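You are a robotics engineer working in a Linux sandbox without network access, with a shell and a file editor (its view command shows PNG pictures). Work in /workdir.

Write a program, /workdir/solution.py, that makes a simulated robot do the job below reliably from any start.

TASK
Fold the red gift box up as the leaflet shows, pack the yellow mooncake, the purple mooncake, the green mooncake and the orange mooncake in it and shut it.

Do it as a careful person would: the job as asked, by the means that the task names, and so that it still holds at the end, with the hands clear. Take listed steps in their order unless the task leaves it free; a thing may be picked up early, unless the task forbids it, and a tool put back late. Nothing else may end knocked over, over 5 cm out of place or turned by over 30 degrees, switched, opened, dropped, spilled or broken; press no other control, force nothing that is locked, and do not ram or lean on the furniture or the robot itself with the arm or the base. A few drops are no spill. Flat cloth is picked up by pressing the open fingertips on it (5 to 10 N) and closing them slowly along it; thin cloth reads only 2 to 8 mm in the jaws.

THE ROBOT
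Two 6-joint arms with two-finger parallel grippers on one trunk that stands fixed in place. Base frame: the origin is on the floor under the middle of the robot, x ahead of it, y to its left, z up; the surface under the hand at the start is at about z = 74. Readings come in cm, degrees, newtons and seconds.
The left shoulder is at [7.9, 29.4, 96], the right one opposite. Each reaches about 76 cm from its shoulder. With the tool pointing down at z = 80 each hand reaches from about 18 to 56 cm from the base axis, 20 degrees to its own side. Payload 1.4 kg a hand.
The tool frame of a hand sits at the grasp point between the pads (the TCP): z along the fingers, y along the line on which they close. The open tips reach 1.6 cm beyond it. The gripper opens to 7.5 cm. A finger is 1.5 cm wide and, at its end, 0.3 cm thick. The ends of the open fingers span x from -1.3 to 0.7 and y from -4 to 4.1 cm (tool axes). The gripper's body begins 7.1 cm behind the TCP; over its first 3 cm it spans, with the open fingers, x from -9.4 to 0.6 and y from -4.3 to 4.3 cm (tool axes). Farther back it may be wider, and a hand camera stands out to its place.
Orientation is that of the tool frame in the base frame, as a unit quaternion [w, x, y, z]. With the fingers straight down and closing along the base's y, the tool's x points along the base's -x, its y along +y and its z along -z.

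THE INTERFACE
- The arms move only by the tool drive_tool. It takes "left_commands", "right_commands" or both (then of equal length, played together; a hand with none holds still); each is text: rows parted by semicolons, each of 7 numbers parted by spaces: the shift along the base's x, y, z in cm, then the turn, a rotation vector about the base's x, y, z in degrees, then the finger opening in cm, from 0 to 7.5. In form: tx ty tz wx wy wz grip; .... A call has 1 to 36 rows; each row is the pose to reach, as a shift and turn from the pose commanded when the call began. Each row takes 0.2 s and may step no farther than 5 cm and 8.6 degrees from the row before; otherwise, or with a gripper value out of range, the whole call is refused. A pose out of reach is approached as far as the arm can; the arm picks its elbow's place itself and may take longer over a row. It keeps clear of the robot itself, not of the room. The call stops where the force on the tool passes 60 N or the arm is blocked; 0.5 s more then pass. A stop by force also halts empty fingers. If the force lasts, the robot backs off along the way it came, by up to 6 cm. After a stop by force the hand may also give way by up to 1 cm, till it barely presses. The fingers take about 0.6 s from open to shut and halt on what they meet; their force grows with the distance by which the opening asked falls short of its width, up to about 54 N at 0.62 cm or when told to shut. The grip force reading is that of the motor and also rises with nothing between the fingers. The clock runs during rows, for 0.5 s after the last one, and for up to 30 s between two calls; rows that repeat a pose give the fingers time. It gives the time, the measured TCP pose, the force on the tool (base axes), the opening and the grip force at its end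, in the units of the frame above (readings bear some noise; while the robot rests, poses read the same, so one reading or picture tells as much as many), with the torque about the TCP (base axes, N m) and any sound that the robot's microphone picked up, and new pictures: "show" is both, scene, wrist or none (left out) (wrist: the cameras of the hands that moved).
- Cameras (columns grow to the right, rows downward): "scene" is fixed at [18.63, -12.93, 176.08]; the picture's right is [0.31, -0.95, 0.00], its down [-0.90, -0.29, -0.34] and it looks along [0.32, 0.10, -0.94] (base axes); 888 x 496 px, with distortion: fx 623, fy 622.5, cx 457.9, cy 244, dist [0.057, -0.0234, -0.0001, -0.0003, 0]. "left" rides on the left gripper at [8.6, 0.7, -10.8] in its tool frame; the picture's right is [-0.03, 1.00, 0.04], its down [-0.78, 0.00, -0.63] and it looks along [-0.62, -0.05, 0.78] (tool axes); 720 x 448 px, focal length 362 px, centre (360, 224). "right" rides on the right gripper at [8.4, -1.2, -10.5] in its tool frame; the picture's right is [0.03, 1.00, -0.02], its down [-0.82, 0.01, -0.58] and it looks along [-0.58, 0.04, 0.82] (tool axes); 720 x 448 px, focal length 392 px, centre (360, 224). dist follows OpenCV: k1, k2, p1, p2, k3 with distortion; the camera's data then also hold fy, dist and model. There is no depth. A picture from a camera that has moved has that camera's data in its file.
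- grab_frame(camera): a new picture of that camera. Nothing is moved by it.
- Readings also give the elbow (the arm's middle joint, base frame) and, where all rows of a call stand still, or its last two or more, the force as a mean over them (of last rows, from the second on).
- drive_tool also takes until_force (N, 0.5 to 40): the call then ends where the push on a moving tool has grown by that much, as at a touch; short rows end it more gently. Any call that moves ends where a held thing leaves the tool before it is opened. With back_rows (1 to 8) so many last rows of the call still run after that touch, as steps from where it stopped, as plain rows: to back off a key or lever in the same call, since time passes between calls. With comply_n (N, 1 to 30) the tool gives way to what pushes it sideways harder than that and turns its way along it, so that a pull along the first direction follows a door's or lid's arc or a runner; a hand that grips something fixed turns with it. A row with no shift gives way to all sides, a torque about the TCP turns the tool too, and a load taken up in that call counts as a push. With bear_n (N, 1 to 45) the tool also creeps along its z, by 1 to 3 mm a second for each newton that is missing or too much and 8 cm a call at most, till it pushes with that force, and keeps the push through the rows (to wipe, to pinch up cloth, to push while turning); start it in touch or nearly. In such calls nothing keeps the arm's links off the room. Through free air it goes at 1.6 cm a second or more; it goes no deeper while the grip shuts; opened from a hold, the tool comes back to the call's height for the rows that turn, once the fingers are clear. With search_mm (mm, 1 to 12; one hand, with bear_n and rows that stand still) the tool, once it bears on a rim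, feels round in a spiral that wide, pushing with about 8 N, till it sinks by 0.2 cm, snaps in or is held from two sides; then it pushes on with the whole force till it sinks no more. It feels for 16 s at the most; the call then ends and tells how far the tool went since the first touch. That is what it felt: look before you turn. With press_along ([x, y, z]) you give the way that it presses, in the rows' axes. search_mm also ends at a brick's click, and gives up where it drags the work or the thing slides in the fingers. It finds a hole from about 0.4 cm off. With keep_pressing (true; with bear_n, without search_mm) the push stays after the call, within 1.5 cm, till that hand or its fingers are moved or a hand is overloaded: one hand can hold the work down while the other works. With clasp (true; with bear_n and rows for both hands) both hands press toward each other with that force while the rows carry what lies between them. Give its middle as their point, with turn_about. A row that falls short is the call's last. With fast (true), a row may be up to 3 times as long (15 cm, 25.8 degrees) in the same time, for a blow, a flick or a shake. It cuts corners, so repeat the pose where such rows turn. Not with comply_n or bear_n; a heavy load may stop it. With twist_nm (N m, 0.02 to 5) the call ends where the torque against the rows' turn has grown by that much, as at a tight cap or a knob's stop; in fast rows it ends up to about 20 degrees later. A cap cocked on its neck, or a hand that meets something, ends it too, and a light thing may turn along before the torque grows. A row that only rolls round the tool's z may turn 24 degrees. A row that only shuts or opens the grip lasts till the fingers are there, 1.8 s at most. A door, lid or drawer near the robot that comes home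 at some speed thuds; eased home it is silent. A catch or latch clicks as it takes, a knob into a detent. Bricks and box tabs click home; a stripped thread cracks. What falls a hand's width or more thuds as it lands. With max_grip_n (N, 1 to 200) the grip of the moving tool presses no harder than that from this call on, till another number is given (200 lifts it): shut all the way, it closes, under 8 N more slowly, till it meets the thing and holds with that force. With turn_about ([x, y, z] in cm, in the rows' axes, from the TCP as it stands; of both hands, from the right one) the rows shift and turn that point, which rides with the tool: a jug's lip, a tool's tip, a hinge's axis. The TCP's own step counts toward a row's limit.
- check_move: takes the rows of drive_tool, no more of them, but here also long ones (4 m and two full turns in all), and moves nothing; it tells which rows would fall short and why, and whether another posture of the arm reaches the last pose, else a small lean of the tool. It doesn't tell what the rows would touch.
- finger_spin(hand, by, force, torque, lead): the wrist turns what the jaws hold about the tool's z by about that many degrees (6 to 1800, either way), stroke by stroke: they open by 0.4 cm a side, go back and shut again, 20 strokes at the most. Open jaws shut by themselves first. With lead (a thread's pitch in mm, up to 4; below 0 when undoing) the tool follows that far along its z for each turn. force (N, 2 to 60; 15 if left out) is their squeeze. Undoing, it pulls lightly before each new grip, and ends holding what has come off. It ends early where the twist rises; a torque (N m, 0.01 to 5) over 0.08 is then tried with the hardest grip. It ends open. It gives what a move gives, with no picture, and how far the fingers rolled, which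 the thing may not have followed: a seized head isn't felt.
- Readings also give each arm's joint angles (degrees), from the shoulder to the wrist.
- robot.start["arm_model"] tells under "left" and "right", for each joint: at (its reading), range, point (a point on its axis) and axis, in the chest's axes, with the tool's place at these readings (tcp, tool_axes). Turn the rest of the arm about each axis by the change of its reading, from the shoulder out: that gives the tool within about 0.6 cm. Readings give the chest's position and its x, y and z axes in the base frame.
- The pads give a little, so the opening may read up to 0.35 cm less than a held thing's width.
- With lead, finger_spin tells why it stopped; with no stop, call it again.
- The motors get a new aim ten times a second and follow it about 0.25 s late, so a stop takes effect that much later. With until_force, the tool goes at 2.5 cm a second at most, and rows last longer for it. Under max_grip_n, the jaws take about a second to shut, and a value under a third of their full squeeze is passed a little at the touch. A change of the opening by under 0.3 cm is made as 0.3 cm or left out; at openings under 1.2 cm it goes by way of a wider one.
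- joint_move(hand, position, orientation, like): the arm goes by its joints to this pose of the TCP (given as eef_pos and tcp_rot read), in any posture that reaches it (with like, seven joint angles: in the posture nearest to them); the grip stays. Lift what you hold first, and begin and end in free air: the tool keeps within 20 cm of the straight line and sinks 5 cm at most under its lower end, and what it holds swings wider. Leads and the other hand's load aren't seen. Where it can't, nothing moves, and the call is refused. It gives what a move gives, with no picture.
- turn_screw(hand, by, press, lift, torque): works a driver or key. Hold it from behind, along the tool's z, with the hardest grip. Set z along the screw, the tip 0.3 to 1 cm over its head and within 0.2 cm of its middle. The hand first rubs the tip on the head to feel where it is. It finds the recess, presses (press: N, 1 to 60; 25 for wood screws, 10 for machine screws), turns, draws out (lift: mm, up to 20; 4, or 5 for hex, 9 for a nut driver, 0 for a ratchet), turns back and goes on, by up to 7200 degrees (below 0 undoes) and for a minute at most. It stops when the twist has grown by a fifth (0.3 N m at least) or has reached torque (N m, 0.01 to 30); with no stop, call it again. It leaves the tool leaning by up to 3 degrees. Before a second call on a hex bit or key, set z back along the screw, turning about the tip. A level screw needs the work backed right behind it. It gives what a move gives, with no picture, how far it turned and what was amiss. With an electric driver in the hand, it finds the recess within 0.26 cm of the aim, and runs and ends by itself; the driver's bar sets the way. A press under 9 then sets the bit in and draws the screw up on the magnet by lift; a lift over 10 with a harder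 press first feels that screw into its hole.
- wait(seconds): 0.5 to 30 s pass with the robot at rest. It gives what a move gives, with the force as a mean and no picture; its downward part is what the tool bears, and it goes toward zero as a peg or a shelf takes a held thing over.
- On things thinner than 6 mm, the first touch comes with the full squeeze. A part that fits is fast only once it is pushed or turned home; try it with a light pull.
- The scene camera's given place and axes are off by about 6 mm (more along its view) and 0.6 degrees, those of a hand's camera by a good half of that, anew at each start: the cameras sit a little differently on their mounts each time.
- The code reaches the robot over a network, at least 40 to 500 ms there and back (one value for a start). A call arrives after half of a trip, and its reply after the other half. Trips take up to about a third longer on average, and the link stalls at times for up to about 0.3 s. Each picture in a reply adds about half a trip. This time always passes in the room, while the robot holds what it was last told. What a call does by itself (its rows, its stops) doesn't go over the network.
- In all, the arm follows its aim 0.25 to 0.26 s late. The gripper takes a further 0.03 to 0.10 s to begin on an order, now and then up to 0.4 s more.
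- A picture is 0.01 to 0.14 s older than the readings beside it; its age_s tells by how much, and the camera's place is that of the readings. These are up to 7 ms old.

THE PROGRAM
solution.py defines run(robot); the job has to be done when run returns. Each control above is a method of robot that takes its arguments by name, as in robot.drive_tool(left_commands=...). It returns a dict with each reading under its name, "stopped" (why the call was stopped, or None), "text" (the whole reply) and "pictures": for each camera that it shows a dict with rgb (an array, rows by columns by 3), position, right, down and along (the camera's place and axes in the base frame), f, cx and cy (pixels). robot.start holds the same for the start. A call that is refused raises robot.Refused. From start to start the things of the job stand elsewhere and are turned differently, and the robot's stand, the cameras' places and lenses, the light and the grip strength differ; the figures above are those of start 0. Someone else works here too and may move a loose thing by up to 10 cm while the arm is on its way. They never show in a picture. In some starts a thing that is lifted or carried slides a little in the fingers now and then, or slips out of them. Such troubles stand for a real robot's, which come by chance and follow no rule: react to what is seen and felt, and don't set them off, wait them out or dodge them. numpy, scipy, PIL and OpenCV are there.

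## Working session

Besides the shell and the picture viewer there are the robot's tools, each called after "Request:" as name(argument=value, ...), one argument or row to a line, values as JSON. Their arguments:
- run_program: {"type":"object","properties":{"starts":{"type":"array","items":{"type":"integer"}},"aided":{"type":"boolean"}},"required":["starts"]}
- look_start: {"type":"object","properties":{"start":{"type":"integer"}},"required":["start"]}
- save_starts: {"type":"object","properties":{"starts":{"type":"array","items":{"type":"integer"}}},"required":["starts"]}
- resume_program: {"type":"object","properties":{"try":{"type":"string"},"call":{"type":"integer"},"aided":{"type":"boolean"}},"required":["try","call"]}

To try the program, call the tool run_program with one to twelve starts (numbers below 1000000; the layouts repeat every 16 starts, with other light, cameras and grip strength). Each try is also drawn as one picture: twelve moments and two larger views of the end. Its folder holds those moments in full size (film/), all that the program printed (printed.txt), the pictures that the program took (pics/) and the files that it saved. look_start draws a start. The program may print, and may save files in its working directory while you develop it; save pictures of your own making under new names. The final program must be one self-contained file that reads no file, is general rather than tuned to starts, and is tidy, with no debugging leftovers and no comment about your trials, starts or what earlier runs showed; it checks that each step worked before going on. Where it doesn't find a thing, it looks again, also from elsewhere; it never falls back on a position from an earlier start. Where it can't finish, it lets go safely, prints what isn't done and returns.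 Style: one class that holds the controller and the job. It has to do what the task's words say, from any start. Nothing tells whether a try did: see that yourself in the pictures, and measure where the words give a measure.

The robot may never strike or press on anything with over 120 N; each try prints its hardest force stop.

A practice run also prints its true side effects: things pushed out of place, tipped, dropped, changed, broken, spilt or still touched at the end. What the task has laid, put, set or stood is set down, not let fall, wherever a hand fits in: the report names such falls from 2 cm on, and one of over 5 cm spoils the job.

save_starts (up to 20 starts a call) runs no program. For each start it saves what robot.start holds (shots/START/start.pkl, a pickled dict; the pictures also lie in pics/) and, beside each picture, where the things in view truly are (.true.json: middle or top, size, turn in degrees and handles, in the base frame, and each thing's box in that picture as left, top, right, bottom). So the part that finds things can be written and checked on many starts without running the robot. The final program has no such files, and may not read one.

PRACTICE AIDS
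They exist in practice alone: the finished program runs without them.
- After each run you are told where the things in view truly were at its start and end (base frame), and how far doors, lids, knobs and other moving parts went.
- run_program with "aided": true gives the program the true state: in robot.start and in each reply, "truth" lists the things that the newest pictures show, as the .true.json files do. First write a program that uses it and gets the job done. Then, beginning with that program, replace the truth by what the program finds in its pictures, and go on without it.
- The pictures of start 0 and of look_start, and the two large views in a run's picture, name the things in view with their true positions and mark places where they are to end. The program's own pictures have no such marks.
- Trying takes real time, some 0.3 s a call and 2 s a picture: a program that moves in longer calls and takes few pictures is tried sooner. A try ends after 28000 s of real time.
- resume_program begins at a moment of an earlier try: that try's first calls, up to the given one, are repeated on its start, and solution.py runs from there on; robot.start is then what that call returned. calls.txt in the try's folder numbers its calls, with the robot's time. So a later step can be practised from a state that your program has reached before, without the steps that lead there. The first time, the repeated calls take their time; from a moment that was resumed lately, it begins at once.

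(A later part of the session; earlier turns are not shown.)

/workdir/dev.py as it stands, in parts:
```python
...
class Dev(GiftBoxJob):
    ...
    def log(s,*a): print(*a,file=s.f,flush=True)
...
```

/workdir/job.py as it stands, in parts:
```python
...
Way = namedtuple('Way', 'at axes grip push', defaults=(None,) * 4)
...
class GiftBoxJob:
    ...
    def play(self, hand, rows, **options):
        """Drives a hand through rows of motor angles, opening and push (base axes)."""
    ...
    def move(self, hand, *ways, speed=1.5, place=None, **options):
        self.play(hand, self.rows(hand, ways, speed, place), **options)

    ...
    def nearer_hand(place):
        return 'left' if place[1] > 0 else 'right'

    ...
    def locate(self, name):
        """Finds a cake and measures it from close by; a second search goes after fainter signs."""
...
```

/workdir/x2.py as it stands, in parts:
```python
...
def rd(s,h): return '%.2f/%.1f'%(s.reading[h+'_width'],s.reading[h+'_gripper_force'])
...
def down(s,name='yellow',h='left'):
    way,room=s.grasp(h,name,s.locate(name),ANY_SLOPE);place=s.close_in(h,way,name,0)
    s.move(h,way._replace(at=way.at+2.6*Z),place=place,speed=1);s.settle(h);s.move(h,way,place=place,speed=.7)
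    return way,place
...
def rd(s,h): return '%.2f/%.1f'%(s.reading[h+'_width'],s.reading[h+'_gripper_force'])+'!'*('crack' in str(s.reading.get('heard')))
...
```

```bash
cd /workdir; cat src/f_main.py; cat x2.py | head -120
```

```text
    # ------------------------------------------------------------------------ the job

    def until(self, aim, done, action, tries=3):
        """Repeats an action until its aim is met; after a mishap the hands let go and the box is found anew."""
        mishap = False
        for tries_left in range(tries, -1, -1):
            try:
                if mishap:
                    self.clear_hands()
                    self.refind()
                    self.inspect(self.first, 'back wall')
                if done():
                    return
                if tries_left:
                    mishap = False
                    action()
            except Unfinished as trouble:
                print(f'In trying to {aim}, {trouble}.')
                mishap = True
        raise Unfinished(f'I could not {aim}')

    def clear_hands(self):
        """Sets down and lets go of everything; a hand that is hindered tries again after the other."""
        for hand in ('left', 'right') * 2:
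            try:
                if hand in self.carried:
                    self.put(hand, *self.carried[hand][1:])
                if hand not in self.idle:
                    self.let_go(hand)
                self.park(hand)
            except (Unfinished, self.robot.Refused) as trouble:
                print(f'In drawing back, {trouble}.')

    def release(self):
        for hand in list(self.holding):
            self.let_go(hand)

    def bend(self, panel, least, action):
        self.until('fold the ' + panel, lambda: self.angle(panel) > least, action, 4)

    def elbow_room(self, hand, place, obstacles):
        """The least gap to the leaflet and the walls in the work that a hand has next to do on its side of the box."""
        if self.angle('back wall') < 20:
            ways = [self.on_side_flap(37, 9, 4)]
        elif hand + ' inner wall' not in self.locked:
            ways = [Way(np.array([11, y, 2]), tool(0, 0, 55)) for y in (13, 17.2)]
        else:
            ways = [self.astride_flap(hand, hand + ' lid wing', 0, 0, 6)]
        return min(self.clearance(hand, self.solve(hand, way, place), 0, obstacles)[-1] for way in ways)

    def bench(self, hands=SIDE, depth=19):
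        """The place for the box at which above all these hands reach round it, with so much room before the leaflet."""
        def cost(place):
            corners = self.on_table(place[:3] + spots @ turn(Z * place[3])[:, :2].T)[:, 0]
            return (np.sum(((place - (44, 0, place[2], 0)) / (2, 5, 1, 7)) ** 2) + np.linalg.norm(place[:2] - self.state[:2]) / 5
                    + max(0, self.table_front - 2 - corners.min()) ** 2 / 4 + max(0, corners.max()) ** 2 * 2)

        def cramp(hand, place):
            reach = np.linalg.norm((place[:3] + self.frame(hand, place)[1] @ Y * FLOOR_Y - shoulder(hand))[:2])
            return (np.clip(.5 - self.elbow_room(hand, place, obstacles), 0, None if hand in hands else 4) ** 2
                    + 3 * bool(self.locked) * max(0, 40 - reach) ** 2)

        spots = np.array([(x, k * y) for x, y in ((-8, 10), (depth, 10)) for k in (1, -1)]
                         + [(-2, 24 * k) for hand, k in SIDE.items() if self.angle(hand + ' inner wall') < 10])
        places = [np.array([x, y, self.state[2], heading]) for x in range(61 - depth, 49) for y in range(-16, 17, 2)
                  for heading in range(-12, 13, 3) if abs(heading) < depth / 2]
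        obstacles, least, best = self.obstacles('left'), np.inf, None
        for place in sorted(places, key=cost):
            if cost(place) >= least:
                break
            total = cost(place) + sum(cramp(hand, place) for hand in SIDE)
            if total < least:
                least, best = total, place
        return best

    def bring_to(self, place, slide, hand, slack=1):
        def near(slack):
            return (np.abs(self.state[:4] - place) / slack < (2, 3, 9, 7)).all()

        limits = iter(slack * np.array([1, 1.3, 2, 2.5]))
        self.until('slide the box into reach', lambda: near(next(limits)), lambda: slide(hand, place))

    def recentre(self, hand, slack=1.6):
        self.bring_to(self.bench([hand]), self.slide_tray, self.first, slack)

    def make_room(self):
        for name in CAKE_HUES:
            self.locate(name)
        boxes = self.state[:4].copy(), self.bench()
        for name in sorted(self.cakes, key=lambda name: self.intrusion(self.cakes[name], boxes)):
            self.until(f'move the {name} mooncake aside', lambda: name in self.cleared, lambda: self.set_aside(name, boxes), 4)

    def fold_end_walls(self):
        self.expect()
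        self.inspect(self.nearer_hand(self.state), 'back wall')
        if max(map(self.wing_room, SIDE)) < 4:
            place = self.bench(depth=32)
            hand = max(SIDE, key=lambda hand: self.side_room(hand, place))
            self.bring_to(place, self.drag_blank, hand, 2)
        hand = self.first = max(SIDE, key=self.wing_room)
        self.bend('back wall', 25, lambda: self.lift_back_wall(hand))
        self.bring_to(self.bench([hand], 26), self.slide_blank, hand)
        self.bend('back wall', 50, lambda: self.push_back_wall(hand))
        self.bring_to(self.bench([hand]), self.slide_blank, hand)
        self.release()
        self.bend('front wall', 30, lambda: self.lift_front_wall(max(SIDE, key=self.front_room)))
        self.bend('front wall', 72, lambda: self.fold_front_wall(OTHER[hand]))

    def front_room(self, hand):
        return (self.room(hand, Way(np.array([-11, 4.3, 3]), tool(-90, 32, -35), 7), self.things(), 9)
                + self.side_room(OTHER[hand], None))

    def side_room(self, hand, place):
        return sum(self.room(hand, self.on_side_flap(37, 3.6, 4), self.things(), 9, at) for at in (None, place))

    def wing_room(self, hand):
        ways = [Way(np.array([20, 11, 0]), tool(0, 33, inward), 7) for inward in (5, -48)]
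        ways += [self.on_wing(78 * t, 42, 1.8, 0, 95 * t) for t in (0, .5, 1)]
        return sum(self.room(hand, way, self.things(), 9) for way in ways)

    def fold_ears(self):
        for hand in SIDE:
            self.bend_side_flap(hand)
        for hand, slack in ((OTHER[self.first], 1), (self.first, 2)):
            self.recentre(hand, slack)
            for wall in END:
                self.bend(f'{hand} {wall} ear', 75, lambda: self.fold_ear(hand, wall))

    def fold_side_walls(self):
        for hand in (self.first, OTHER[self.first]):
            self.until(f'lock the {hand} wall', lambda: hand + ' inner wall' in self.locked, lambda: self.fold_side(hand))
        self.let_go(self.first)
        self.slide_box(hand, self.bench())
        self.release()
        self.expect({'lid': 0}, spread=5)
        self.inspect(self.first, 'lid')

    def fold_side(self, hand):
        helper, wall = OTHER[hand], hand + ' outer wall'
        self.expect()
        self.inspect(hand, wall)
        self.recentre(hand, 2.5)
        self.bend(wall, 35, lambda: self.raise_side(hand))
        if hand == self.first:
            self.release()
        self.steady(hand, self.hold_wall if self.locked else self.hold_ear, wall)
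        self.roll_side(hand)
        if hand == self.first:
            self.let_go(helper)
            self.expect({'back wall': 83}, 1, 3)
            self.inspect(helper, 'front wall')
            self.hold_front(helper, 0)
        self.latch(hand)
        if hand == self.first:
            self.let_go(helper)
            self.move(hand, Way(push=-18 * Z))

    def latch(self, hand):
        if not self.seat_tabs(hand):
            self.let_go(hand, 7.5)
            self.move(hand, Way(self.tip(hand)[0] + 5 * Z))
            self.expect({f'{hand} {name}': angle for name, angle in zip(SIDE_WALL, (52, 36, 70))})
            raise Unfinished(f'the tabs of the {hand} wall did not click')
        angles = dict(zip([f'{hand} {name}' for name in (*SIDE_WALL, 'front ear', 'back ear')] + ['front wall'],
                          (89.6, 87, 93, 89.6, 89.6, 88)))
        self.locked |= set(angles)
        self.expect(angles, 1, 1)

    def pack_cakes(self):
        for end, side in ((1, 1), (1, -1), (-1, 1), (-1, -1)):
            name = max((name for name in CAKE_HUES if name not in self.packed),
                       key=lambda name: side * np.sign(self.cakes[name][1]) * 50 + end * self.cakes[name][0])
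            self.until(f'pack the {name} mooncake', lambda: name in self.packed, lambda: self.pack(name, end, side), 5)

    def fold_lid_flaps(self):
        self.bend('tuck flap', 48, lambda: self.twist('left', 'tuck flap', 116))
        for hand in SIDE:
            self.bend(hand + ' lid wing', 86, lambda: self.fold_wing(hand))
        self.release()

    def close_box(self):
        def hand():
            return 'left' if self.state[3] > self.state[1] else 'right'

        def attempt():
            if self.angle('lid') > 20:
                self.open_lid(hand())
                self.release()
            self.fold_lid_flaps()
            self.shut_lid(hand())

        self.until('tuck the lid in', lambda: min(map(self.angle, ('lid', 'tuck flap'))) > 72, attempt, 4)
        self.until('press the lid home', lambda: self.lid_home, lambda: self.press_lid(hand()), 2)

    def run(self):
        steps = {'find the blank': self.survey, 'find the mooncakes and make room': self.make_room,
                 'stand the front and back walls up': self.fold_end_walls, 'turn the ears in': self.fold_ears,
                 'roll the side walls over': self.fold_side_walls, 'pack the mooncakes': self.pack_cakes,
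                 'fold the wings and the tuck': self.fold_lid_flaps, 'shut the lid': self.close_box}
        try:
            for aim, step in list(steps.items()):
                step()
                del steps[aim]
        except (Unfinished, self.robot.Refused) as trouble:
            print(f'Stopped, as {trouble}. Not done: {"; ".join(steps)}.')
        self.clear_hands()


def run(robot):
    GiftBoxJob(robot).run()
from job import *
def rd(s,h): return '%.2f/%.1f'%(s.reading[h+'_width'],s.reading[h+'_gripper_force'])
def seq(s,h,tag,grip,force,n=6,rows=1,wait=False):
    o=[];t=s.reading['t']
    for i in range(n):
        if wait and i: s.dwell(.5)
        else: s.play(h,[(s.aim[h],grip,s.push[h])]*rows,**({'max_grip_n':force} if force and not i else {}))
        o.append('%.1fs:%s'%(s.reading['t']-t,rd(s,h)))
    s.log('GRIP',tag,grip,force,*o)
def air(s,h='left'):
    for force,grip,wait in ((1,0,0),(2,0,0),(2,0,1),(4,0,1),(1,4,1),(2,4,1),(1,7.1,1)):
        seq(s,h,'air'+'w'*wait,grip,force,5,wait=wait)
        seq(s,h,'open',7.5,None,3,wait=True)
def down(s,name='yellow',h='left'):
    way,room=s.grasp(h,name,s.locate(name),ANY_SLOPE);place=s.close_in(h,way,name,0)
    s.move(h,way._replace(at=way.at+2.6*Z),place=place,speed=1);s.settle(h);s.move(h,way,place=place,speed=.7)
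    return way,place
def one(s,h='left'):
    air(s);way,place=down(s)
    for g in (6,5.6,5.25,4.9): seq(s,h,'cake',g,1,4,wait=True)
    s.move(h,Way(way.at+1*Z),place=place,speed=.7);s.log('GRIP up',rd(s,h))
    seq(s,h,'hold',4.9,None,4)
    s.move(h,Way(way.at),place=place,speed=.7);s.log('GRIP down',rd(s,h))
    seq(s,h,'open',6.5,None,2,wait=True)
    seq(s,h,'cake',0,1,8,wait=True)
    seq(s,h,'again',0,None,5)
    seq(s,h,'again',0,1,5,wait=True)
def jog(s,h,way,place,tag):
    o=[]
    for d in ((0,0,2),(0,0,4),(0,3,4),(0,0,4),(0,0,1),(0,0,0)):
        s.move(h,Way(way.at+d),place=place,speed=.7);o.append(rd(s,h))
    s.log('GRIP jog',tag,*o)
def two(s,h='left'):
    way,place=down(s)
    # position control, fresh cake
    s.play(h,[(s.aim[h],6.2,s.push[h])]*2,max_grip_n=200);o=[]
    for w in np.arange(5.45,4.8,-.025):
        s.play(h,[(s.aim[h],g,s.push[h]) for g in (w+.4,w+.4,w,w)]);o.append('%.3f:%s'%(w,rd(s,h)))
        if s.reading[h+'_gripper_force']>2: break
    s.log('GRIP pos',*o[:9]);s.log('GRIP pos',*o[9:]);jog(s,h,way,place,'pos')
    seq(s,h,'switch',0,1,3,wait=True);jog(s,h,way,place,'switch1')
    seq(s,h,'switch',0,2,3,wait=True);jog(s,h,way,place,'switch2')
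    seq(s,h,'crush',0,12,3,wait=True)
    for f in (1,1.5,2,3,1,2):
        seq(s,h,'open',5,None,1);seq(s,h,'rigid',0,f,4,wait=True);jog(s,h,way,place,f)
    s.move(h,Way(grip=7.5));s.move(h,Way(way.at+5*Z),place=place)
    way,place=down(s,'green')
    seq(s,h,'fresh',0,1,3,wait=True);jog(s,h,way,place,'fresh')
    s.move(h,Way(grip=7.5))
def three(s,h='left'):
    s.play(h,[(s.aim[h],6.2,s.push[h])]*2,max_grip_n=200)
    for d,a,b in ((.4,2,2),(.32,2,2),(.7,2,2),(.7,1,1),(1,2,2),(1,4,4)):
        o=[]
        for w in np.arange(5.45,5.1,-.025):
            s.play(h,[(s.aim[h],g,s.push[h]) for g in [w+d]*a+[w]*b]);o.append('%d'%round(100*(s.width(h)-w)))
        s.log('GRIP',d,a,b,*o)
    for d in (.4,.7):
        o=[]
        for w in np.arange(5.45,5.2,-.025):
            s.play(h,[(s.aim[h],w+d,s.push[h])]*2);e=s.width(h)-w-d
            s.play(h,[(s.aim[h],w,s.push[h])]*2);o.append('%d/%d'%(round(100*e),round(100*(s.width(h)-w))))
        s.log('GRIP sep',d,*o)
    s.log('GRIP',s.reading['text'][:700].replace('\n',' | '))
def four(s):
  for name,h,d,n in (('yellow','left',.4,2),('green','left',.7,2),('orange','right',.4,4)):
    way,place=down(s,name,h)
    s.play(h,[(s.aim[h],6.2,s.push[h])]*2,max_grip_n=200);o=[]
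    for w in np.arange(5.39,4.9,-.02):
        s.play(h,[(s.aim[h],g,s.push[h]) for g in [w+d]*2+[w]*n]);o.append('%.2f:%s'%(w,rd(s,h)))
        if s.reading[h+'_gripper_force']>9: break
    s.log('GRIP',name,*o);o=[]
    for i in range(4): s.dwell(2);o.append(rd(s,h))
    s.log('GRIP hold',*o);jog(s,h,way,place,'pos');o=[]
    for w in np.arange(5.31,4.8,-.047):
        s.play(h,[(s.aim[h],g,s.push[h]) for g in [w+d]*2+[w]*n]);o.append('%.2f:%s'%(w,rd(s,h)))
        if s.reading[h+'_gripper_force']>3: break
    s.log('GRIP after',*o)
    s.move(h,Way(grip=7.5));s.move(h,Way(way.at+5*Z),place=place)
def rd(s,h): return '%.2f/%.1f'%(s.reading[h+'_width'],s.reading[h+'_gripper_force'])+'!'*('crack' in str(s.reading.get('heard')))
def five(s):
  rng=np.random.default_rng(1)
  for name,h,d,n,lim in (('green','left',.4,2,1),('orange','right',.4,2,4),('yellow','left',.7,2,2)):
    way,place=down(s,name,h)
    s.play(h,[(s.aim[h],6.2,s.push[h])]*2,max_grip_n=200);o=[]
    for w in np.arange(5.37,5.16,-.02):
        t=s.reading['t'];s.play(h,[(s.aim[h],g,s.push[h]) for g in [w+d]*2+[w]*n]);o.append('%.2f:%s(%.1f)'%(w,rd(s,h),s.reading['t']-t))
        if '!' in o[-1]: break
    s.log('GRIP',name,*o);o=[]
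    for i in range(24):
        s.play(h,[(s.aim[h],7.5 if i%2 else rng.uniform(5.8,7),s.push[h])]);t=s.reading['t']
        s.play(h,[(s.aim[h],0,s.push[h])],max_grip_n=lim);a=rd(s,h);s.dwell(.5);b=rd(s,h)
        o.append(a if a[:4]==b[:4] else a+'>'+b)
    s.log('GRIP lim',lim,*o)
    s.move(h,Way(grip=7.5));s.move(h,Way(way.at+5*Z),place=place)
```

```bash
cd /workdir; cat src/c_move.py; cat src/a_head.py | head -150
```

```text
    # ------------------------------------------------------------------------ moving

    def frame(self, hand, place=None):
        """Origin and axes in which a hand's waypoints are given; the right hand's are mirrored."""
        place = self.state if place is None else place
        return np.array(place[:3]), turn(Z * place[3]) * (1, SIDE[hand], 1)

    def tip(self, hand, motors=None, place=None):
        """Where the fingertips are, in the terms of the hand's waypoints."""
        origin, frame = self.frame(hand, place)
        at, axes = true_links(self.state, hand, self.motors(hand) if motors is None else motors)[3]
        return frame.T @ (at - origin), frame.T @ axes * (1, SIDE[hand], 1)

    def solve(self, hand, way, place=None):
        """The motor angles that truly bring the fingertips to a waypoint."""
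        origin, frame = self.frame(hand, place)
        error, foot = self.state[ARM[hand]], shoulder(hand)
        base = turn(error[3:6])
        at = foot + base.T @ (origin + frame @ way.at - foot - error[:3])
        axes = base.T @ (frame @ way.axes * (1, SIDE[hand], 1)) @ turn(-error[12:])
        return solve_arm(hand, at, axes, error[6:12])

    def clearance(self, hand, motors, grip, obstacles, bare=0):
        """The arm's gaps to the cakes and the other arm, the box, the table, the trunk, the leaflet and the walls.

        The last `bare` cm of the fingers may touch the box and the table."""
        card, spheres = obstacles
        body = self.body(hand, motors, grip)
        at, radius = body[:, :3], body[:, 3]
        counts = np.r_[np.tile(-FINGER[:, 2] > bare, 2), np.ones(len(body) - 2 * len(FINGER), bool)]
        x, y, z = ((at - self.leaflet[:3]) @ turn(Z * self.leaflet[3])).T
        stand = np.c_[z * sin(LEAFLET_LEAN) - x * cos(LEAFLET_LEAN), np.abs(y) - LEAFLET_HALF,
                      z - LEAFLET_LENGTH * cos(LEAFLET_LEAN)] - 1
        gaps = [(cdist(at, spheres[:, :3]) - spheres[:, 3]).min(1) - radius,
                (card.query(at, distance_upper_bound=12)[0] - radius - CARD)[counts],
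                (at[:, 2] - radius - self.state[2])[counts]]
        for outside in (np.maximum(TRUNK[0] - at, at - TRUNK[1]), stand):
            gaps.append(np.linalg.norm(np.maximum(outside, 0), axis=1) + np.minimum(outside.max(1), 0) - radius)
        gaps[3] = np.r_[gaps[3], (np.linalg.norm(at - shoulder(hand) + 2 * Z, axis=1) - radius - 7)[:-len(UPPER_LINK)]]
        gaps[4] = np.r_[gaps[4], TABLE_HALF - np.abs(y) - radius]
        return np.array([gap.min() for gap in gaps])

    def bent(self, angles):
        """The estimate with some creases at other angles."""
        state = self.state.copy()
        for name, angle in (angles or {}).items():
            state[CREASE[name]] = angle
        return state

    def obstacles(self, hand, angles=None):
        turns, shifts = panel_frames(self.bent(angles))
        card = np.einsum('pij,pj->pi', turns[FACES[0], :, :2], FACES[1]) + shifts[FACES[0]]
        return cKDTree(card), np.vstack([self.body(OTHER[hand]), self.cake_spheres()])

    def things(self, but=None):
        """The obstacles without a cake and without the other arm, which can make way."""
        return self.obstacles('left')[0], np.vstack([np.zeros(4), self.cake_spheres(but)])

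    def room(self, hand, way, obstacles, bare=0, place=None):
        """How freely a hand takes a pose: its least gap, less what it misses the pose by."""
        motors = self.solve(hand, way, place)
        at, axes = self.tip(hand, motors, place)
        miss = 3 * np.linalg.norm(at - way.at) + np.linalg.norm(turn_of(axes @ way.axes.T)) / 5
        gap = min(self.clearance(hand, motors, way.grip, obstacles, bare).min(), 2)
        if way.push is not None:
            asked = motors + self.give(hand, motors, self.frame(hand, place)[1] @ way.push)
            gap = min(gap, self.clearance(hand, asked, way.grip, obstacles)[3])
        return gap - miss

    def roomiest(self, hand, ways, bare=0, place=None, angles=None):
        """The first of the poses that leave the most room."""
        obstacles = self.obstacles(hand, angles)
        return max(ways, key=lambda way: round(self.room(hand, way, obstacles, bare, place), 1))

    def give(self, hand, motors, push):
        """How far the soft joints give under a push."""
        arm = links(hand, motors)[3][1] @ self.contact[hand]
        return np.degrees(jacobian(hand, motors).T @ np.r_[push + .6 * Z, np.cross(arm, push * Z)] / 100 / STIFFNESS)

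    def command(self, hand, motors, push):
        """The pose to ask for: beyond the wanted one by what the joints stick, sag and give."""
        friction = np.array([.3, .3 + .024 * np.linalg.norm(jacobian(hand, motors)[:2, 0]), .9, 1.05, .85, 1])
        aim = motors + friction * self.drag[hand] + self.give(hand, motors, push) + self.trim[hand]
        tip, axes = links(hand, np.clip(aim, LOWEST - 2, HIGHEST + 2))[3]
        return tip - TCP_TO_TIP * axes[:, 2], axes

    def drive(self, hand, poses, **options):
        """One call through as many of the poses as it takes; tells how many are done and why it ended early."""
        origin, axes = self.commanded[hand]
        path, (at, spin) = [], self.commanded[hand]
        for i, (goal, goal_spin, grip) in enumerate(poses[:36]):
            shift, swing = goal - at, turn_of(goal_spin @ spin.T)
            count = 1 + int(max(np.linalg.norm(shift) / 4.8, np.linalg.norm(swing) / 8.4))
            path += [(at + shift * t, turn(swing * t) @ spin, grip, int(i + t)) for t in np.arange(1, count + 1) / count]
            at, spin = goal, goal_spin
        path = path[:36]
        text = ';'.join(' '.join(f'{number:.3f}' for number in (*(at - origin), *turn_of(spin @ axes.T), grip))
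                        for at, spin, grip, _ in path)
        self.take(self.robot.drive_tool(**{hand + '_commands': text}, **options))
        why = self.reading['stopped'] or ''.join(self.reading[key] for key in self.reading if 'out of reach' in key)
        if not why:
            self.commanded[hand] = path[-1][:2]
            return path[-1][3], ''
        for halted in SIDE if self.reading['stopped'] else [hand]:
            self.commanded[halted] = self.read_tcp(halted)
            self.adrift.add(halted)
        row = re.search(r'row (\d+)', why)
        return path[min(int(row[1]), len(path)) - 1][3] if row else 0, why

    def play(self, hand, rows, **options):
        """Drives a hand through rows of motor angles, opening and push (base axes)."""
        poses = []
        for motors, grip, push in rows:
            self.drag[hand] = np.clip(self.drag[hand] + (motors - self.aim[hand]) / .4, -1, 1)
            self.aim[hand], self.grip[hand], self.push[hand] = motors, grip, push
            poses.append((*self.command(hand, motors, push), np.clip(grip, 0, 7.5)))
        stops = 0
        while poses:
            done, why = self.drive(hand, poses, **options)
            poses, stops = poses[done:], stops + bool(why)
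            if stops > 3 or (self.reading['stopped'] and 'left the tool' not in why):
                self.aim[hand], self.push[hand] = self.motors(hand), np.zeros(3)
                raise Unfinished(f'the {hand} hand was stopped: {why}')
            if self.reading['stopped']:
                other = OTHER[hand]
                self.drive(other, [(*self.command(other, self.aim[other], self.push[other]), self.grip[other])])

    def settle(self, hand):
        """Takes up, in free air, what the joints have stayed off their aim."""
        for _ in range(4):
            miss = self.aim[hand] - self.motors(hand)
            if np.linalg.norm(jacobian(hand, self.aim[hand])[:3] @ np.radians(miss)) < .12 or hand in self.adrift:
                break
            drag = np.where(np.abs(miss) > .12, np.sign(miss), self.drag[hand])
            self.trim[hand] += np.clip(miss, -1, 1) * np.where(drag * self.drag[hand] > .6, .6, -.4)
            self.drag[hand] = np.where(drag * self.drag[hand] > .6, self.drag[hand], .8 * drag)
            self.play(hand, [(self.aim[hand], self.grip[hand], self.push[hand])])

    def regain(self, hand):
        """After a stop the robot's commanded pose is unknown; a move by the joints sets it anew."""
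        at, axes = self.command(hand, self.aim[hand], np.zeros(3))
        x, y, z, w = Rotation.from_matrix(axes).as_quat()
        try:
            self.take(self.robot.joint_move(hand=hand, position=at.tolist(), orientation=[w, x, y, z],
                                            like=self.reading[hand + '_joint angles']))
        except self.robot.Refused:
            return
        self.commanded[hand] = at, axes
        self.adrift.discard(hand)

    def rows(self, hand, ways, speed=1.5, place=None):
        """Rows along straight lines through the waypoints, at `speed` cm a row."""
        frame = self.frame(hand, place)[1]
        last = Way(*self.tip(hand, self.aim[hand], place), self.grip[hand], frame.T @ self.push[hand])
        rows = []
        for way in ways:
            way = Way(*(old if new is None else np.asarray(new, float) for old, new in zip(last, way)))
            shift, spin, gain = way.at - last.at, turn_of(way.axes @ last.axes.T), way.push - last.push
            count = 1 + int(max(np.linalg.norm(shift) / speed, np.linalg.norm(spin) / 6,
                                np.linalg.norm(gain) / 3, abs(way.grip - last.grip) / 2 / speed))
            for t in np.arange(1, count + 1) / count:
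                motors = self.solve(hand, Way(last.at + shift * t, turn(spin * t) @ last.axes), place)
                rows.append((motors, last.grip + (way.grip - last.grip) * t, frame @ (last.push + gain * t)))
            last = way
        return rows

    def move(self, hand, *ways, speed=1.5, place=None, **options):
        self.play(hand, self.rows(hand, ways, speed, place), **options)

    def follow(self, hand, ways):
        """Pushes card along the waypoints, step by step, and harder by as much as the fingertips lag."""
        extra = 0
        for way in ways:
            along = way.push / (np.linalg.norm(way.push) + 1e-9)
            self.move(hand, way._replace(push=way.push + extra * along), speed=.7)
            slope = jacobian(hand, self.aim[hand])[:3].T @ self.frame(hand)[1] @ along
            lag = (self.tip(hand, self.aim[hand])[0] - self.tip(hand)[0]) @ along
            extra = np.clip(extra + .8 * lag / max(.3, (slope ** 2 / STIFFNESS).sum() / 100), -2, 5)

    def steer(self, hand, ways):
        """Like `follow`, for card that gives way in any direction; the other hand holds the box against the push."""
        extra, down = np.zeros(3), self.push[OTHER[hand]] * Z
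        for way in ways:
            self.move(OTHER[hand], Way(push=down - .8 * (way.push + extra) * X))
            self.move(hand, way._replace(push=way.push + extra), speed=.7)
            slope = jacobian(hand, self.aim[hand])[:3].T @ self.frame(hand)[1]
            lag = self.tip(hand, self.aim[hand])[0] - self.tip(hand)[0]
            if np.linalg.norm(lag) > 2:
                raise Unfinished(f'the {hand} hand is held up')
            extra += .8 * np.linalg.solve(slope.T / STIFFNESS @ slope / 100 + .2 * np.eye(3), lag)
            extra /= max(1, np.linalg.norm(extra) / 4)
        self.move(OTHER[hand], Way(push=down))

    @staticmethod
    def sweep(hand, stops):
        """Evenly spaced motor angles through the stops."""
        path = []
        for a, b in zip(stops, stops[1:]):
            rate = jacobian(hand, (a + b) / 2) @ np.radians(b - a)
            count = 1 + int(max(np.linalg.norm(rate[:3]) / 2.5, np.degrees(np.linalg.norm(rate[3:])) / 7,
                                np.abs(b - a).max() / 8))
            path += list(np.linspace(a, b, count + 1)[1:])
        return path

    def route(self, hand, goal, grip):
        """Motor angles through free air to the goal, and the least gaps once the hand is under way."""
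        obstacles = self.obstacles(hand)
        ends, grips = (self.aim[hand], goal), (self.grip[hand], grip)
        poses = [links(hand, end)[3] for end in ends]
        wanted = [min(2, self.clearance(hand, *end, obstacles).min()) for end in zip(ends, grips)]
        chance = np.random.default_rng(0)
        best = None
        for attempt in range(60):
            lift = Z * (2 + attempt % 5 * 4) + chance.normal(size=(2, 3)) * min(attempt // 5 * 2, 7)
            vias = [solve_arm(hand, at + by, axes) for (at, axes), by in zip(poses, lift)] if attempt else []
            path = self.sweep(hand, [ends[0], *vias, ends[1]])
            path = [(motors, grips[2 * i + 2 > len(path)]) for i, motors in enumerate(path)]
            gaps = np.array([self.clearance(hand, *row, obstacles) for row in path])
            steps = np.arange(len(path))
            short = np.minimum(2, np.minimum(wanted[0] + .3 * steps, wanted[1] + .3 * steps[::-1])) - gaps.min(1)
            cost = (np.maximum(short, 0) ** 2).sum() + .02 * len(path)
            if best is None or cost < best[0]:
                best = cost, path, gaps[len(path) // 3:].min(0)
            if short.max() < .3:
                break
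        return best[1:]

    def travel(self, hand, way, place=None):
        """Brings the hand to a waypoint, round whatever stands between; an idle other hand makes way."""
        if hand in self.holding:
            self.let_go(hand)
        grip, goal = self.grip[hand] if way.grip is None else way.grip, self.solve(hand, way, place)
        self.idle.discard(hand)
        path, gaps = self.route(hand, goal, grip)
        other = self.body(OTHER[hand])
        near = min((cdist(body[:, :3], other[:, :3]) - body[:, 3:] - other[:, 3]).min()
                   for body in (self.body(hand, *row) for row in path[len(path) // 3:]))
        if near < 4 and OTHER[hand] in self.idle:
            self.park(OTHER[hand])
            path, gaps = self.route(hand, goal, grip)
        if gaps[[0, 2, 3]].min() < -1:
            raise Unfinished(f'the {hand} hand has no free way')
        self.trim[hand], self.contact[hand] = np.zeros(6), np.zeros(3)
        self.play(hand, [(*row, np.zeros(3)) for row in path])
        if hand in self.adrift:
            self.regain(hand)
"""Folds a roll-end gift box from its flat blank, packs four mooncakes and shuts the lid.

Lengths are in cm and angles in degrees.  The box frame has its origin on the table under the
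middle of the box floor, X toward the lid and Y to the left.  Hand poses are those of the point
between the fingertips.  They are written for the left hand and mirrored for the right one.
"""
import re
from collections import namedtuple
from itertools import islice

import cv2
import numpy as np
from scipy.spatial import cKDTree
from scipy.spatial.distance import cdist
from scipy.spatial.transform import Rotation

X, Y, Z = np.eye(3)
SIDE = {'left': 1, 'right': -1}
OTHER = {'left': 'right', 'right': 'left'}
CAKE_HUES = {'purple': (210, 353), 'green': (62, 200), 'yellow': (7, 62), 'orange': (7, 62)}    # the last two go alike
TABLE, TABLE_HALF = 74, 62
CAKE_HEIGHT = 2.4
CAKE_GRIP = 2       # N; well under what dents a cake, as the jaws pass it at the touch
SLOPES = (22, 42)   # of the fingers, to pass the front wall and the open lid with a cake
ANY_SLOPE = (25, 12, 40, 0, 52, -15)
LEAFLET_HALF, LEAFLET_LENGTH, LEAFLET_LEAN = 21, 29.7, 27

# A waypoint; what is left out stays as it was.  `push` is the force that the fingertips exert.
Way = namedtuple('Way', 'at axes grip push', defaults=(None,) * 4)


def turn(vector):
    """Rotation matrix of a rotation vector."""
    return cv2.Rodrigues(np.radians(np.asarray(vector, float)))[0]


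def turn_of(matrix):
    """Rotation vector of a rotation matrix."""
    return Rotation.from_matrix(matrix).as_rotvec(degrees=True)


def sin(angle):
    return np.sin(np.radians(angle))


def cos(angle):
    return np.cos(np.radians(angle))


def bearing(x, y):
    return np.degrees(np.arctan2(y, x))


def wrap(angle, period=360):
    return (angle + period / 2) % period - period / 2


def tool(yaw=0, ahead=0, inward=0):
    """Tool axes: fingers down, tipped away from the camera, tipped to the right, then yawed."""
    return turn(Z * yaw) @ turn(-X * inward) @ turn(-Y * ahead) @ DOWN


def beads(start, end, radii, count):
    """A row of spheres, each as x, y, z, radius."""
    return np.c_[np.linspace(start, end, count), np.linspace(*radii, count)]


# ---------------------------------------------------------------------------- the arm

DOWN = np.diag([-1., 1, -1])
UPPER_ARM, FOREARM, WRIST_LINK = 26.4, np.array([24.5, 0, 6]), 7.4
WRIST_TO_TIP, TCP_TO_TIP = np.array([4.4, 0, 18.23]), 1.6
LOWEST = np.array([-146, -86, -72, -176, -86, -115.])
HIGHEST = np.array([146, 116, 83, -3, 86, 115.])
STIFFNESS = np.array([80, 80, 80, 10, 10, 10.])        # N m per radian

FINGER = np.vstack([beads([.3, .2, -.25], [-.6, 1.2, -6.6], (.25, 1.2), 8),
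                    beads([-.4, .2, -.25], [-5, 1, -5.4], (.25, 1), 8),
                    beads([-1.2, .5, -2.6], [-2.8, 1.2, -6.6], (.5, 1.2), 3),
                    beads([-4.6, 1.1, -6.9], [-8.3, 1.1, -6.9], (1.1, 1.1), 3)])
FINGER_EDGES = np.array([[x, k * (.35 + .28 * up), -up] for up in np.arange(0, 6.1, .25)
                         for x in (.55, -.65 - up) for k in (1, -1)])
PALM = np.vstack([beads([x, -3.2, -9], [x, 3.2, -9], (1.2, 1.2), 4) for x in (-.6, -3.1, -5.7, -8.2)]
                 + [beads([-4.4, 0, -12.1], [-4.4, 0, -19.6], (3, 3), 4),
                    beads([0, .3, -13.3], [7, .9, -13.3], (.8, .8), 5), [[9, 1, -13.3, 2]]])
HEEL = np.array([.6, 0, -8.7])                         # the palm's edge on the camera's side
EYE = np.array([8.4, .8, -12.3])
WRIST = np.array([[8, 0, -7.4, 3.4], [6, 0, -7.4, 3.4], [3, 0, -3, 3], [0, -1, 0, 3.6], [0, 1, 0, 3.6]])
LOWER_LINK = beads([3, 0, 6], [22, 0, 6], (3.3, 3), 7)
UPPER_LINK = beads([0, 0, 10], [0, 0, UPPER_ARM], (4.2, 4.5), 5)
TRUNK = np.array([[-10, -43.7, 76.5], [17.6, 43.7, 86.8]])      # with the gap that the robot keeps


def shoulder(hand):
    return np.array([6, 30 * SIDE[hand], 96.])


def links(hand, joints):
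    """Origin and axes of the upper arm, the forearm, the wrist and the fingertips."""
    swing = turn(Z * joints[0])
    upper, fore, wrist = (swing @ turn(Y * pitch) for pitch in np.cumsum(joints[1:4]))
    axes = wrist @ turn(X * joints[4]) @ turn(Z * joints[5]) @ DOWN
    root = shoulder(hand) + 2 * swing[:, 0]
    elbow = root + UPPER_ARM * upper[:, 2]
    knuckle = elbow + fore @ FOREARM
    tip = knuckle - WRIST_LINK * wrist[:, 2] + axes @ WRIST_TO_TIP
    return (root, upper), (elbow, fore), (knuckle, wrist), (tip, axes)


def jacobian(hand, joints):
    """Motion of the fingertips (shift, then turn) per radian of each joint."""
    (root, upper), (elbow, _), (knuckle, wrist), (tip, axes) = links(hand, joints)
    centre = tip - axes @ WRIST_TO_TIP
    about = np.array([Z, upper[:, 1], upper[:, 1], upper[:, 1], wrist[:, 0], -axes[:, 2]])
    arms = tip - np.array([shoulder(hand), root, elbow, knuckle, centre, centre])
    return np.c_[np.cross(about, arms), about].T


def solve_arm(hand, tip, axes, offsets=0):
    """Motor angles for a fingertip pose; at the joints' limits the place counts more than the axes."""
    centre = tip - axes @ WRIST_TO_TIP - shoulder(hand)
    swing = bearing(*centre[:2])
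    m = turn(-Z * swing) @ axes @ DOWN
    pitch = bearing(m[2, 2], m[0, 2])
    out = np.hypot(*centre[:2]) - 2 + WRIST_LINK * sin(pitch)
    up = centre[2] + WRIST_LINK * cos(pitch)
    fore = np.linalg.norm(FOREARM)
    bend = (out ** 2 + up ** 2 - UPPER_ARM ** 2 - fore ** 2) / (2 * UPPER_ARM * fore)
    bend = np.degrees(np.arccos(np.clip(bend, -1, 1)))
    lift = bearing(up, out) - bearing(UPPER_ARM + fore * cos(bend), fore * sin(bend))
    elbow = bend - 90 + bearing(FOREARM[0], FOREARM[2])
    exact = np.array([swing, lift, elbow, pitch - lift - elbow,
                      -bearing(np.hypot(*m[1, :2]), m[1, 2]), bearing(m[1, 1], m[1, 0])]) - offsets
    joints = np.clip(exact, LOWEST, HIGHEST)
    if (joints == exact).all():
        return joints
    weight = np.array([1, 1, 1, 3, 3, 3.])
    for _ in range(15):
        at, has = links(hand, joints + offsets)[3]
        miss = np.r_[tip - at, cv2.Rodrigues(axes @ has.T)[0][:, 0]] * weight
        slope = jacobian(hand, joints + offsets) * weight[:, None]
        for _ in range(3):
            step = np.degrees(np.linalg.solve(slope.T @ slope + .3 * np.eye(6), slope.T @ miss))
            slope[:, ((joints <= LOWEST) & (step < 0)) | ((joints >= HIGHEST) & (step > 0))] = 0
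        joints = np.clip(joints + step / max(1, np.abs(step).max() / 15), LOWEST, HIGHEST)
        if np.abs(step).max() < .05:
            break
    return joints
```

```bash
cd /workdir; ls runs | tail -8; for r in $(ls runs | tail -3); do echo == $r; grep GRIP runs/$r/log.txt | cut -c1-420; done
```

```text
141_start93
141_start95
142_start80
143_start80
144_start80
145_start80
146_start80
147_start80
== 145_start80
GRIP 0.4 2 2 4 -4 -1 2 -5 -2 0 3 5 -1 1 4 6 0 2
GRIP 0.32 2 2 4 -4 -1 2 -5 -2 0 3 5 -1 1 4 6 0 2
GRIP 0.7 2 2 4 -4 -1 2 -5 -2 0 3 5 -1 1 4 6 0 2
GRIP 0.7 1 1 4 -4 -1 2 -5 -2 0 3 2 -4 -2 1 3 -4 -2
GRIP 1 2 2 1 -6 -4 -1 1 4 -3 0 2 5 -2 1 3 -4 -2
GRIP 1 4 4 1 -6 -4 -1 1 4 -3 0 2 5 -2 1 3 -4 -2
GRIP sep 0.4 1/1 4/-6 -3/-4 0/-1 2/1 -5/4 -3/-3 0/0 2/2 5/5
GRIP sep 0.7 2/1 5/-6 -2/-4 1/-1 3/1 -4/4 -2/-3 1/0 3/2 6/5
GRIP t: 360.2 | left_eef_pos: [40.28, 30.37, 86.65] | left_tcp_rot: [0.18, 0.008, 0.983, 0.024] | left_wrist_force: [1.8, 0.4, -0.2] | left_mean force: [2.63, 0.19, -0.18] | left_torque: [-0.04, -0.01, -0.01] | left_width: 5.27 | left_gripper_force: 0.0 | left_joint angles: [0.9, 11.6, 0.0, 118.6, 29.1, 92.9, -0.6] | left_elbow: [13.3, 29.91, 121.9] | right_eef_pos: [39.68, -32.73, 86.56] | right_tcp_rot: [0.172, 0.0
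== 146_start80
GRIP yellow 5.39:5.39/0.0 5.37:5.39/0.1 5.35:5.30/0.5 5.33:5.30/0.0 5.31:5.30/0.1 5.29:5.30/0.0 5.27:5.30/0.0 5.25:5.24/2.8 5.23:5.12/5.9 5.21:5.24/2.5 5.19:5.21/2.4 5.17:5.08/7.1 5.15:5.02/7.5 5.13:5.18/2.4 5.11:5.12/2.8 5.09:4.99/6.9 5.07:4.96/6.9 5.05:5.05/2.5 5.03:4.93/7.1 5.01:5.02/2.9 4.99:4.90/7.6 4.97:4.87/7.8 4.95:4.84/8.1 4.93:4.80/7.6 4.91:4.90/2.5
GRIP hold 4.90/2.3 4.90/2.6 4.90/2.6 4.90/2.1
GRIP jog pos 4.93/3.3 4.93/2.7 4.93/2.9 4.93/2.8 4.93/2.3 4.93/3.0
GRIP after 5.31:5.33/0.0 5.26:5.21/0.1 5.22:5.21/0.0 5.17:5.21/0.1 5.12:5.12/0.1 5.08:5.12/0.1 5.03:5.02/0.1 4.98:5.02/0.0 4.93:4.93/0.9 4.89:4.80/7.6
GRIP green 5.39:5.39/0.1 5.37:5.39/0.1 5.35:5.30/0.5 5.33:5.30/0.6 5.31:5.30/0.7 5.29:5.30/0.1 5.27:5.33/0.0 5.25:5.24/1.9 5.23:5.21/0.1 5.21:5.21/0.2 5.19:5.21/0.0 5.17:5.21/0.0 5.15:5.12/0.1 5.13:5.12/0.2 5.11:5.12/0.0 5.09:5.12/0.0 5.07:5.12/0.1 5.05:5.02/0.1 5.03:5.02/0.2 5.01:5.02/0.1 4.99:5.02/0.1 4.97:5.02/0.1 4.95:4.90/0.1 4.93:4.90/0.0 4.91:4.90/0.3
GRIP hold 4.90/0.1 4.90/0.0 4.90/0.1 4.90/0.0
GRIP jog pos 4.90/0.2 4.90/0.0 4.90/0.0 4.90/0.1 4.90/0.5 4.90/0.0
GRIP after 5.31:5.30/0.0 5.26:5.30/0.1 5.22:5.21/0.1 5.17:5.21/0.1 5.12:5.12/0.1 5.08:5.12/0.0 5.03:5.02/0.1 4.98:5.02/0.1 4.93:4.90/0.0 4.89:4.90/0.1 4.84:4.80/0.0
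GRIP orange 5.39:5.39/0.3 5.37:5.39/0.1 5.35:5.39/0.1 5.33:5.30/0.8 5.31:5.30/0.9 5.29:5.30/0.8 5.27:5.30/0.3 5.25:5.24/1.6 5.23:5.21/0.0 5.21:5.21/0.1 5.19:5.21/0.1 5.17:5.21/0.0 5.15:5.12/0.1 5.13:5.12/0.1 5.11:5.12/0.1 5.09:5.12/0.0 5.07:5.12/0.1 5.05:5.02/0.0 5.03:5.02/0.1 5.01:5.02/0.0 4.99:5.02/0.0 4.97:5.02/0.1 4.95:4.93/0.1 4.93:4.93/0.0 4.91:4.93/0.0
GRIP hold 4.93/0.1 4.93/0.0 4.93/0.1 4.93/0.0
GRIP jog pos 4.93/0.0 4.93/0.1 4.93/0.1 4.93/0.1 4.93/0.5 4.90/0.0
GRIP after 5.31:5.30/0.0 5.26:5.30/0.0 5.22:5.21/0.1 5.17:5.21/0.1 5.12:5.12/0.0 5.08:5.12/0.0 5.03:4.99/0.0 4.98:4.99/0.0 4.93:4.90/0.0 4.89:4.90/0.0 4.84:4.80/0.2
== 147_start80
GRIP green 5.37:5.39/0.1(1.8) 5.35:5.30/0.1(1.7) 5.33:5.30/0.1(1.7) 5.31:5.30/0.0(1.9) 5.29:5.30/0.0(1.8) 5.27:5.30/0.0(1.9) 5.25:5.27/2.5(1.8) 5.23:5.12/6.1(2.1) 5.21:5.24/1.7(1.9) 5.19:5.05/5.5(1.8) 5.17:5.18/1.5(1.7)
GRIP lim 1 4.87/13.7>4.34/16.5! 3.72/0.1>3.63/3.8 3.66/1.8 3.63/3.5 3.50/5.5 3.44/4.0 3.44/4.7 3.38/4.2 3.25/16.8>3.16/4.7 3.13/4.5 3.10/4.5 3.07/4.7 2.98/5.3 3.01/3.1 3.04/1.5 3.01/2.9 2.94/4.4 3.01/0.8 2.91/4.8 2.88/4.8 2.88/5.1 2.85/5.1 2.82/5.7 2.82/5.5
GRIP orange 5.37:5.39/0.1(2.1) 5.35:5.39/0.0(1.8) 5.33:5.30/0.4(1.7) 5.31:5.30/0.6(1.8) 5.29:5.33/0.2(1.7) 5.27:5.15/7.2(1.9) 5.25:5.27/1.0(1.8) 5.23:5.24/3.2(1.9) 5.21:5.12/7.7(2.2) 5.19:5.08/7.5(2.1) 5.17:5.18/0.1!(2.4)
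GRIP lim 4 4.46/7.9 4.56/2.8 4.50/6.7 4.50/5.8 4.46/7.9 4.53/3.6 4.53/4.3 4.56/2.6 4.50/7.0 4.56/3.5 4.50/7.9 4.56/3.3 4.15/14.9>4.22/4.4 4.25/2.4 4.19/7.2 4.22/3.4 4.09/5.2>4.12/5.2 4.09/7.8 4.15/3.0 4.09/7.9 4.09/6.5 4.09/8.1 4.06/8.7 4.06/7.7
GRIP yellow 5.37:5.39/0.2(2.2) 5.35:5.30/1.1(2.2) 5.33:5.30/0.1(1.9) 5.31:5.33/0.2(2.1) 5.29:5.33/0.1(6.6) 5.27:5.33/0.1(2.4) 5.25:5.24/2.0(2.2) 5.23:5.21/0.0!(2.3)
GRIP lim 2 4.40/17.2>3.97/2.6 3.97/5.1 4.03/2.0 4.00/4.3 3.88/5.9 3.91/2.5 3.94/1.1 3.94/0.9 3.91/3.0 3.94/1.8 3.81/4.0 3.75/20.8>3.63/4.0 3.56/4.9 3.60/2.0 3.50/4.0 3.44/4.6 3.47/2.2 3.38/20.0 3.41/2.2 3.38/6.0 3.38/5.4 3.38/4.4 3.38/4.9 3.32/5.3
```

```bash
cd /workdir; grep -n "def squeeze" -A8 src/d_job.py; grep -n "def dwell" -A4 src/d_job.py; cat >> x2.py <<'EOF'
def six(s,lims=(3,4,5,6),n=22):
  for (name,h),lim in zip((('green','left'),('orange','right'),('yellow','left'),('purple',None)),lims):
    h=h or s.nearer_hand(s.locate(name))
    way,place=down(s,name,h);o=[]
    for i in range(n):
        s.play(h,[(s.aim[h],0,s.push[h])],max_grip_n=lim);a=rd(s,h)
        s.move(h,Way(way.at+1.5*Z),place=place,speed=.7);b=rd(s,h)
        s.move(h,Way(way.at-.25*Z),Way(),place=place,speed=.3);c=rd(s,h)
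        s.move(h,Way(grip=7.5),Way(way.at),place=place)
        o.append(a if a[:4]==b[:4]==c[:4] and '!' not in b+c else a+'>'+b+'>'+c)
    s.log('GRIP lim',lim,h,*o)
    s.move(h,Way(way.at+5*Z),place=place)
EOF
sh go.sh "__import__('x2').six(s)" 141_start80 67
```

```text
180:    def squeeze(self, hand, force):
181-        self.play(hand, [(self.aim[hand], 0, self.push[hand])] * 5, max_grip_n=force)
182-
183-    def pinch(self, hand, force=50, thickness=CARD):
184-        self.squeeze(hand, force)
185-        if not thickness / 3 < self.width(hand) < thickness + .6:
186-            raise Unfinished(f'the {hand} hand has missed the card')
187-
188-    def dwell(self, seconds=5):
188:    def dwell(self, seconds=5):
189-        """Gives a bent crease the time to set."""
190-        self.take(self.robot.wait(seconds=seconds))
191-
192-    def posed(self, hand, panel, angles):
```

Request:
resume_program(
  try="141_start80",
  call=67,
  aided=true,
)

```text
start 80: the program ran to its end; ended at 1076 s after 406 calls; force stops 0; side effects: moon lotus broken; moon red bean broken; moon five nut broken; moon date broken; picture: runs/148_start80/film.png
truly, at the start (base frame, cm): red gift box middle [41.1, 4.8, 74.2], turned -88.0 degrees; yellow mooncake middle [48.2, 31.4, 75.2], turned -49.0 degrees; red gift box inside top [41.5, 4.8, 74.3], turned -88.0 degrees; purple mooncake middle [59.1, -26.0, 75.2], turned -62.0 degrees; green mooncake middle [50.7, 41.9, 75.2], turned 158.0 degrees; orange mooncake middle [30.7, -20.9, 75.2], turned 83.0 degrees; red gift box right front ear middle [32.0, -7.8, 74.2], turned to -0.0 degrees (shut 90.0, open 0.0); red gift box right outer wall middle [41.5, -8.2, 74.2], turned to 0.0 degrees (shut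 90.0, open 0.0); red gift box right wall top middle [41.6, -11.7, 74.2], turned to 0.0 degrees (shut 90.0, open 0.0); red gift box right inner wall middle [41.7, -15.1, 74.2], turned to 0.0 degrees (shut 90.0, open 0.0); red gift box front wall middle [31.6, 4.5, 74.2], turned to 0.0 degrees (shut 90.0, open 0.0); red gift box left front ear middle [31.3, 16.9, 74.2], turned to -0.0 degrees (shut 90.0, open 0.0); red gift box left wall top middle [40.6, 21.3, 74.2], turned to 0.0 degrees (shut 90.0, open 0.0); red gift box left inner wall middle [40.5, 24.7, 74.2], turned to 0.0 degrees (shut 90.0, open 0.0); red gift box left outer wall middle [40.7, 17.8, 74.2], turned to 0.0 degrees (shut 90.0, open 0.0); red gift box right back ear middle [50.9, -7.3, 74.2], turned to 0.0 degrees (shut 90.0, open 0.0)
truly, at the end (base frame, cm): red gift box middle [41.1, 4.8, 74.2], turned -88.0 degrees; yellow mooncake middle [50.9, 35.2, 75.2], turned -72.0 degrees; red gift box inside top [41.5, 4.8, 74.3], turned -88.0 degrees; purple mooncake middle [47.6, -34.7, 75.2], turned -95.0 degrees; green mooncake middle [51.3, 46.3, 75.2], turned 124.0 degrees; orange mooncake middle [30.4, -16.4, 75.2], turned 44.0 degrees; red gift box left inner wall middle [40.5, 24.7, 74.2], turned to 0.0 degrees (shut 90.0, open 0.0); red gift box left wall top middle [40.6, 21.3, 74.2], turned to 0.0 degrees (shut 90.0, open 0.0); red gift box left back ear middle [50.1, 17.4, 74.2], turned to 0.0 degrees (shut 90.0, open 0.0); red gift box left outer wall middle [40.7, 17.8, 74.2], turned to 0.0 degrees (shut 90.0, open 0.0); red gift box left lid wing middle [59.8, 16.4, 74.2], turned to 0.0 degrees (shut 90.0, open 0.0); red gift box right inner wall middle [41.7, -15.1, 74.2], turned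 to 0.0 degrees (shut 90.0, open 0.0); red gift box left front ear middle [31.3, 16.9, 74.2], turned to -0.0 degrees (shut 90.0, open 0.0); red gift box right wall top middle [41.6, -11.7, 74.2], turned to 0.0 degrees (shut 90.0, open 0.0); red gift box back wall middle [50.6, 5.1, 74.2], turned to -0.0 degrees (shut 90.0, open 0.0); red gift box right outer wall middle [41.5, -8.2, 74.2], turned to 0.0 degrees (shut 90.0, open 0.0)
truly, parts that move: red gift box right front ear turns from 90 (shut) to 0 (open) degrees: -0 at the start, -0 to -0 on the way, -0 at the end; red gift box right outer wall turns from 90 (shut) to 0 (open) degrees: 0 at the start, 0 to 0 on the way, 0 at the end; red gift box right wall top turns from 90 (shut) to 0 (open) degrees: 0 at the start, 0 to 0 on the way, 0 at the end; red gift box right inner wall turns from 90 (shut) to 0 (open) degrees: 0 at the start, 0 to 0 on the way, 0 at the end; red gift box front wall turns from 90 (shut) to 0 (open) degrees: 0 at the start, 0 to 0 on the way, 0 at the end; red gift box left front ear turns from 90 (shut) to 0 (open) degrees: -0 at the start, -0 to -0 on the way, -0 at the end; red gift box left wall top turns from 90 (shut) to 0 (open) degrees: 0 at the start, 0 to 0 on the way, 0 at the end; red gift box left inner wall turns from 90 (shut) to 0 (open) degrees: 0 at the start, 0 to 0 on the way, 0 at the end
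```

```bash
cd /workdir; r=$(ls runs | tail -1); grep GRIP runs/$r/log.txt | cut -c1-900
```

```text
GRIP lim 3 left 5.18/4.0 5.12/5.7 5.15/3.3 5.08/5.6 5.08/5.4 5.08/5.0 5.08/5.3 5.08/5.1 5.15/1.8 5.15/2.3 5.15/1.2>4.87/6.4>4.28/0.6! 3.94/11.9>3.84/4.0>3.84/4.2 3.88/5.8>3.84/4.8>3.84/4.4 3.78/17.5>3.75/4.3>3.75/4.3 3.72/7.3 3.66/16.1 3.60/3.6>3.56/4.9>3.56/5.9 3.56/5.0 3.56/5.2 3.53/4.4 0.03/0.0 0.00/0.1
GRIP lim 4 right 5.15/6.9 5.18/4.8>4.90/17.5>4.34/6.0! 4.03/17.2 4.03/6.7 4.03/6.7 4.03/6.6 4.03/6.3 4.03/6.6 4.03/6.3 4.03/6.2 4.03/6.3 4.06/7.0>4.03/5.8>4.03/4.7 4.06/6.8 4.06/7.2 4.06/7.1 0.09/0.0 0.00/14.3 0.00/12.4 0.00/13.0 0.00/12.3 0.00/12.2 0.00/11.5
GRIP lim 5 left 5.21/4.5 5.12/6.3 5.18/3.4 5.12/6.6 5.12/5.7 4.43/13.1!>3.75/16.8>3.75/7.5 3.75/5.2 3.66/5.9 3.63/8.8 3.69/4.1 3.63/7.8 3.69/3.6 3.63/7.6 3.69/4.6 3.63/7.8 3.56/6.0 0.00/14.9 0.00/10.2 0.00/41.3 0.00/10.5 0.00/10.1 0.00/41.9
GRIP lim 6 right 4.22/8.8 4.28/3.4 4.28/5.0 4.28/5.0 4.28/4.8 4.28/4.7 4.28/5.3 4.25/5.8 4.25/6.3 4.25/8.7 4.28/4.9 4.28/4.7 4.28/4.6 4.28/5.2 4.28/5.5 4.25/8.3 4.12/4.7>4.09/4.5>4.09/4.2 4.06/9.0 4.06/9.0 4.06/7.5 3.75/0.1>3.63/5.1>3.63/5.6 3.56/4.5
```

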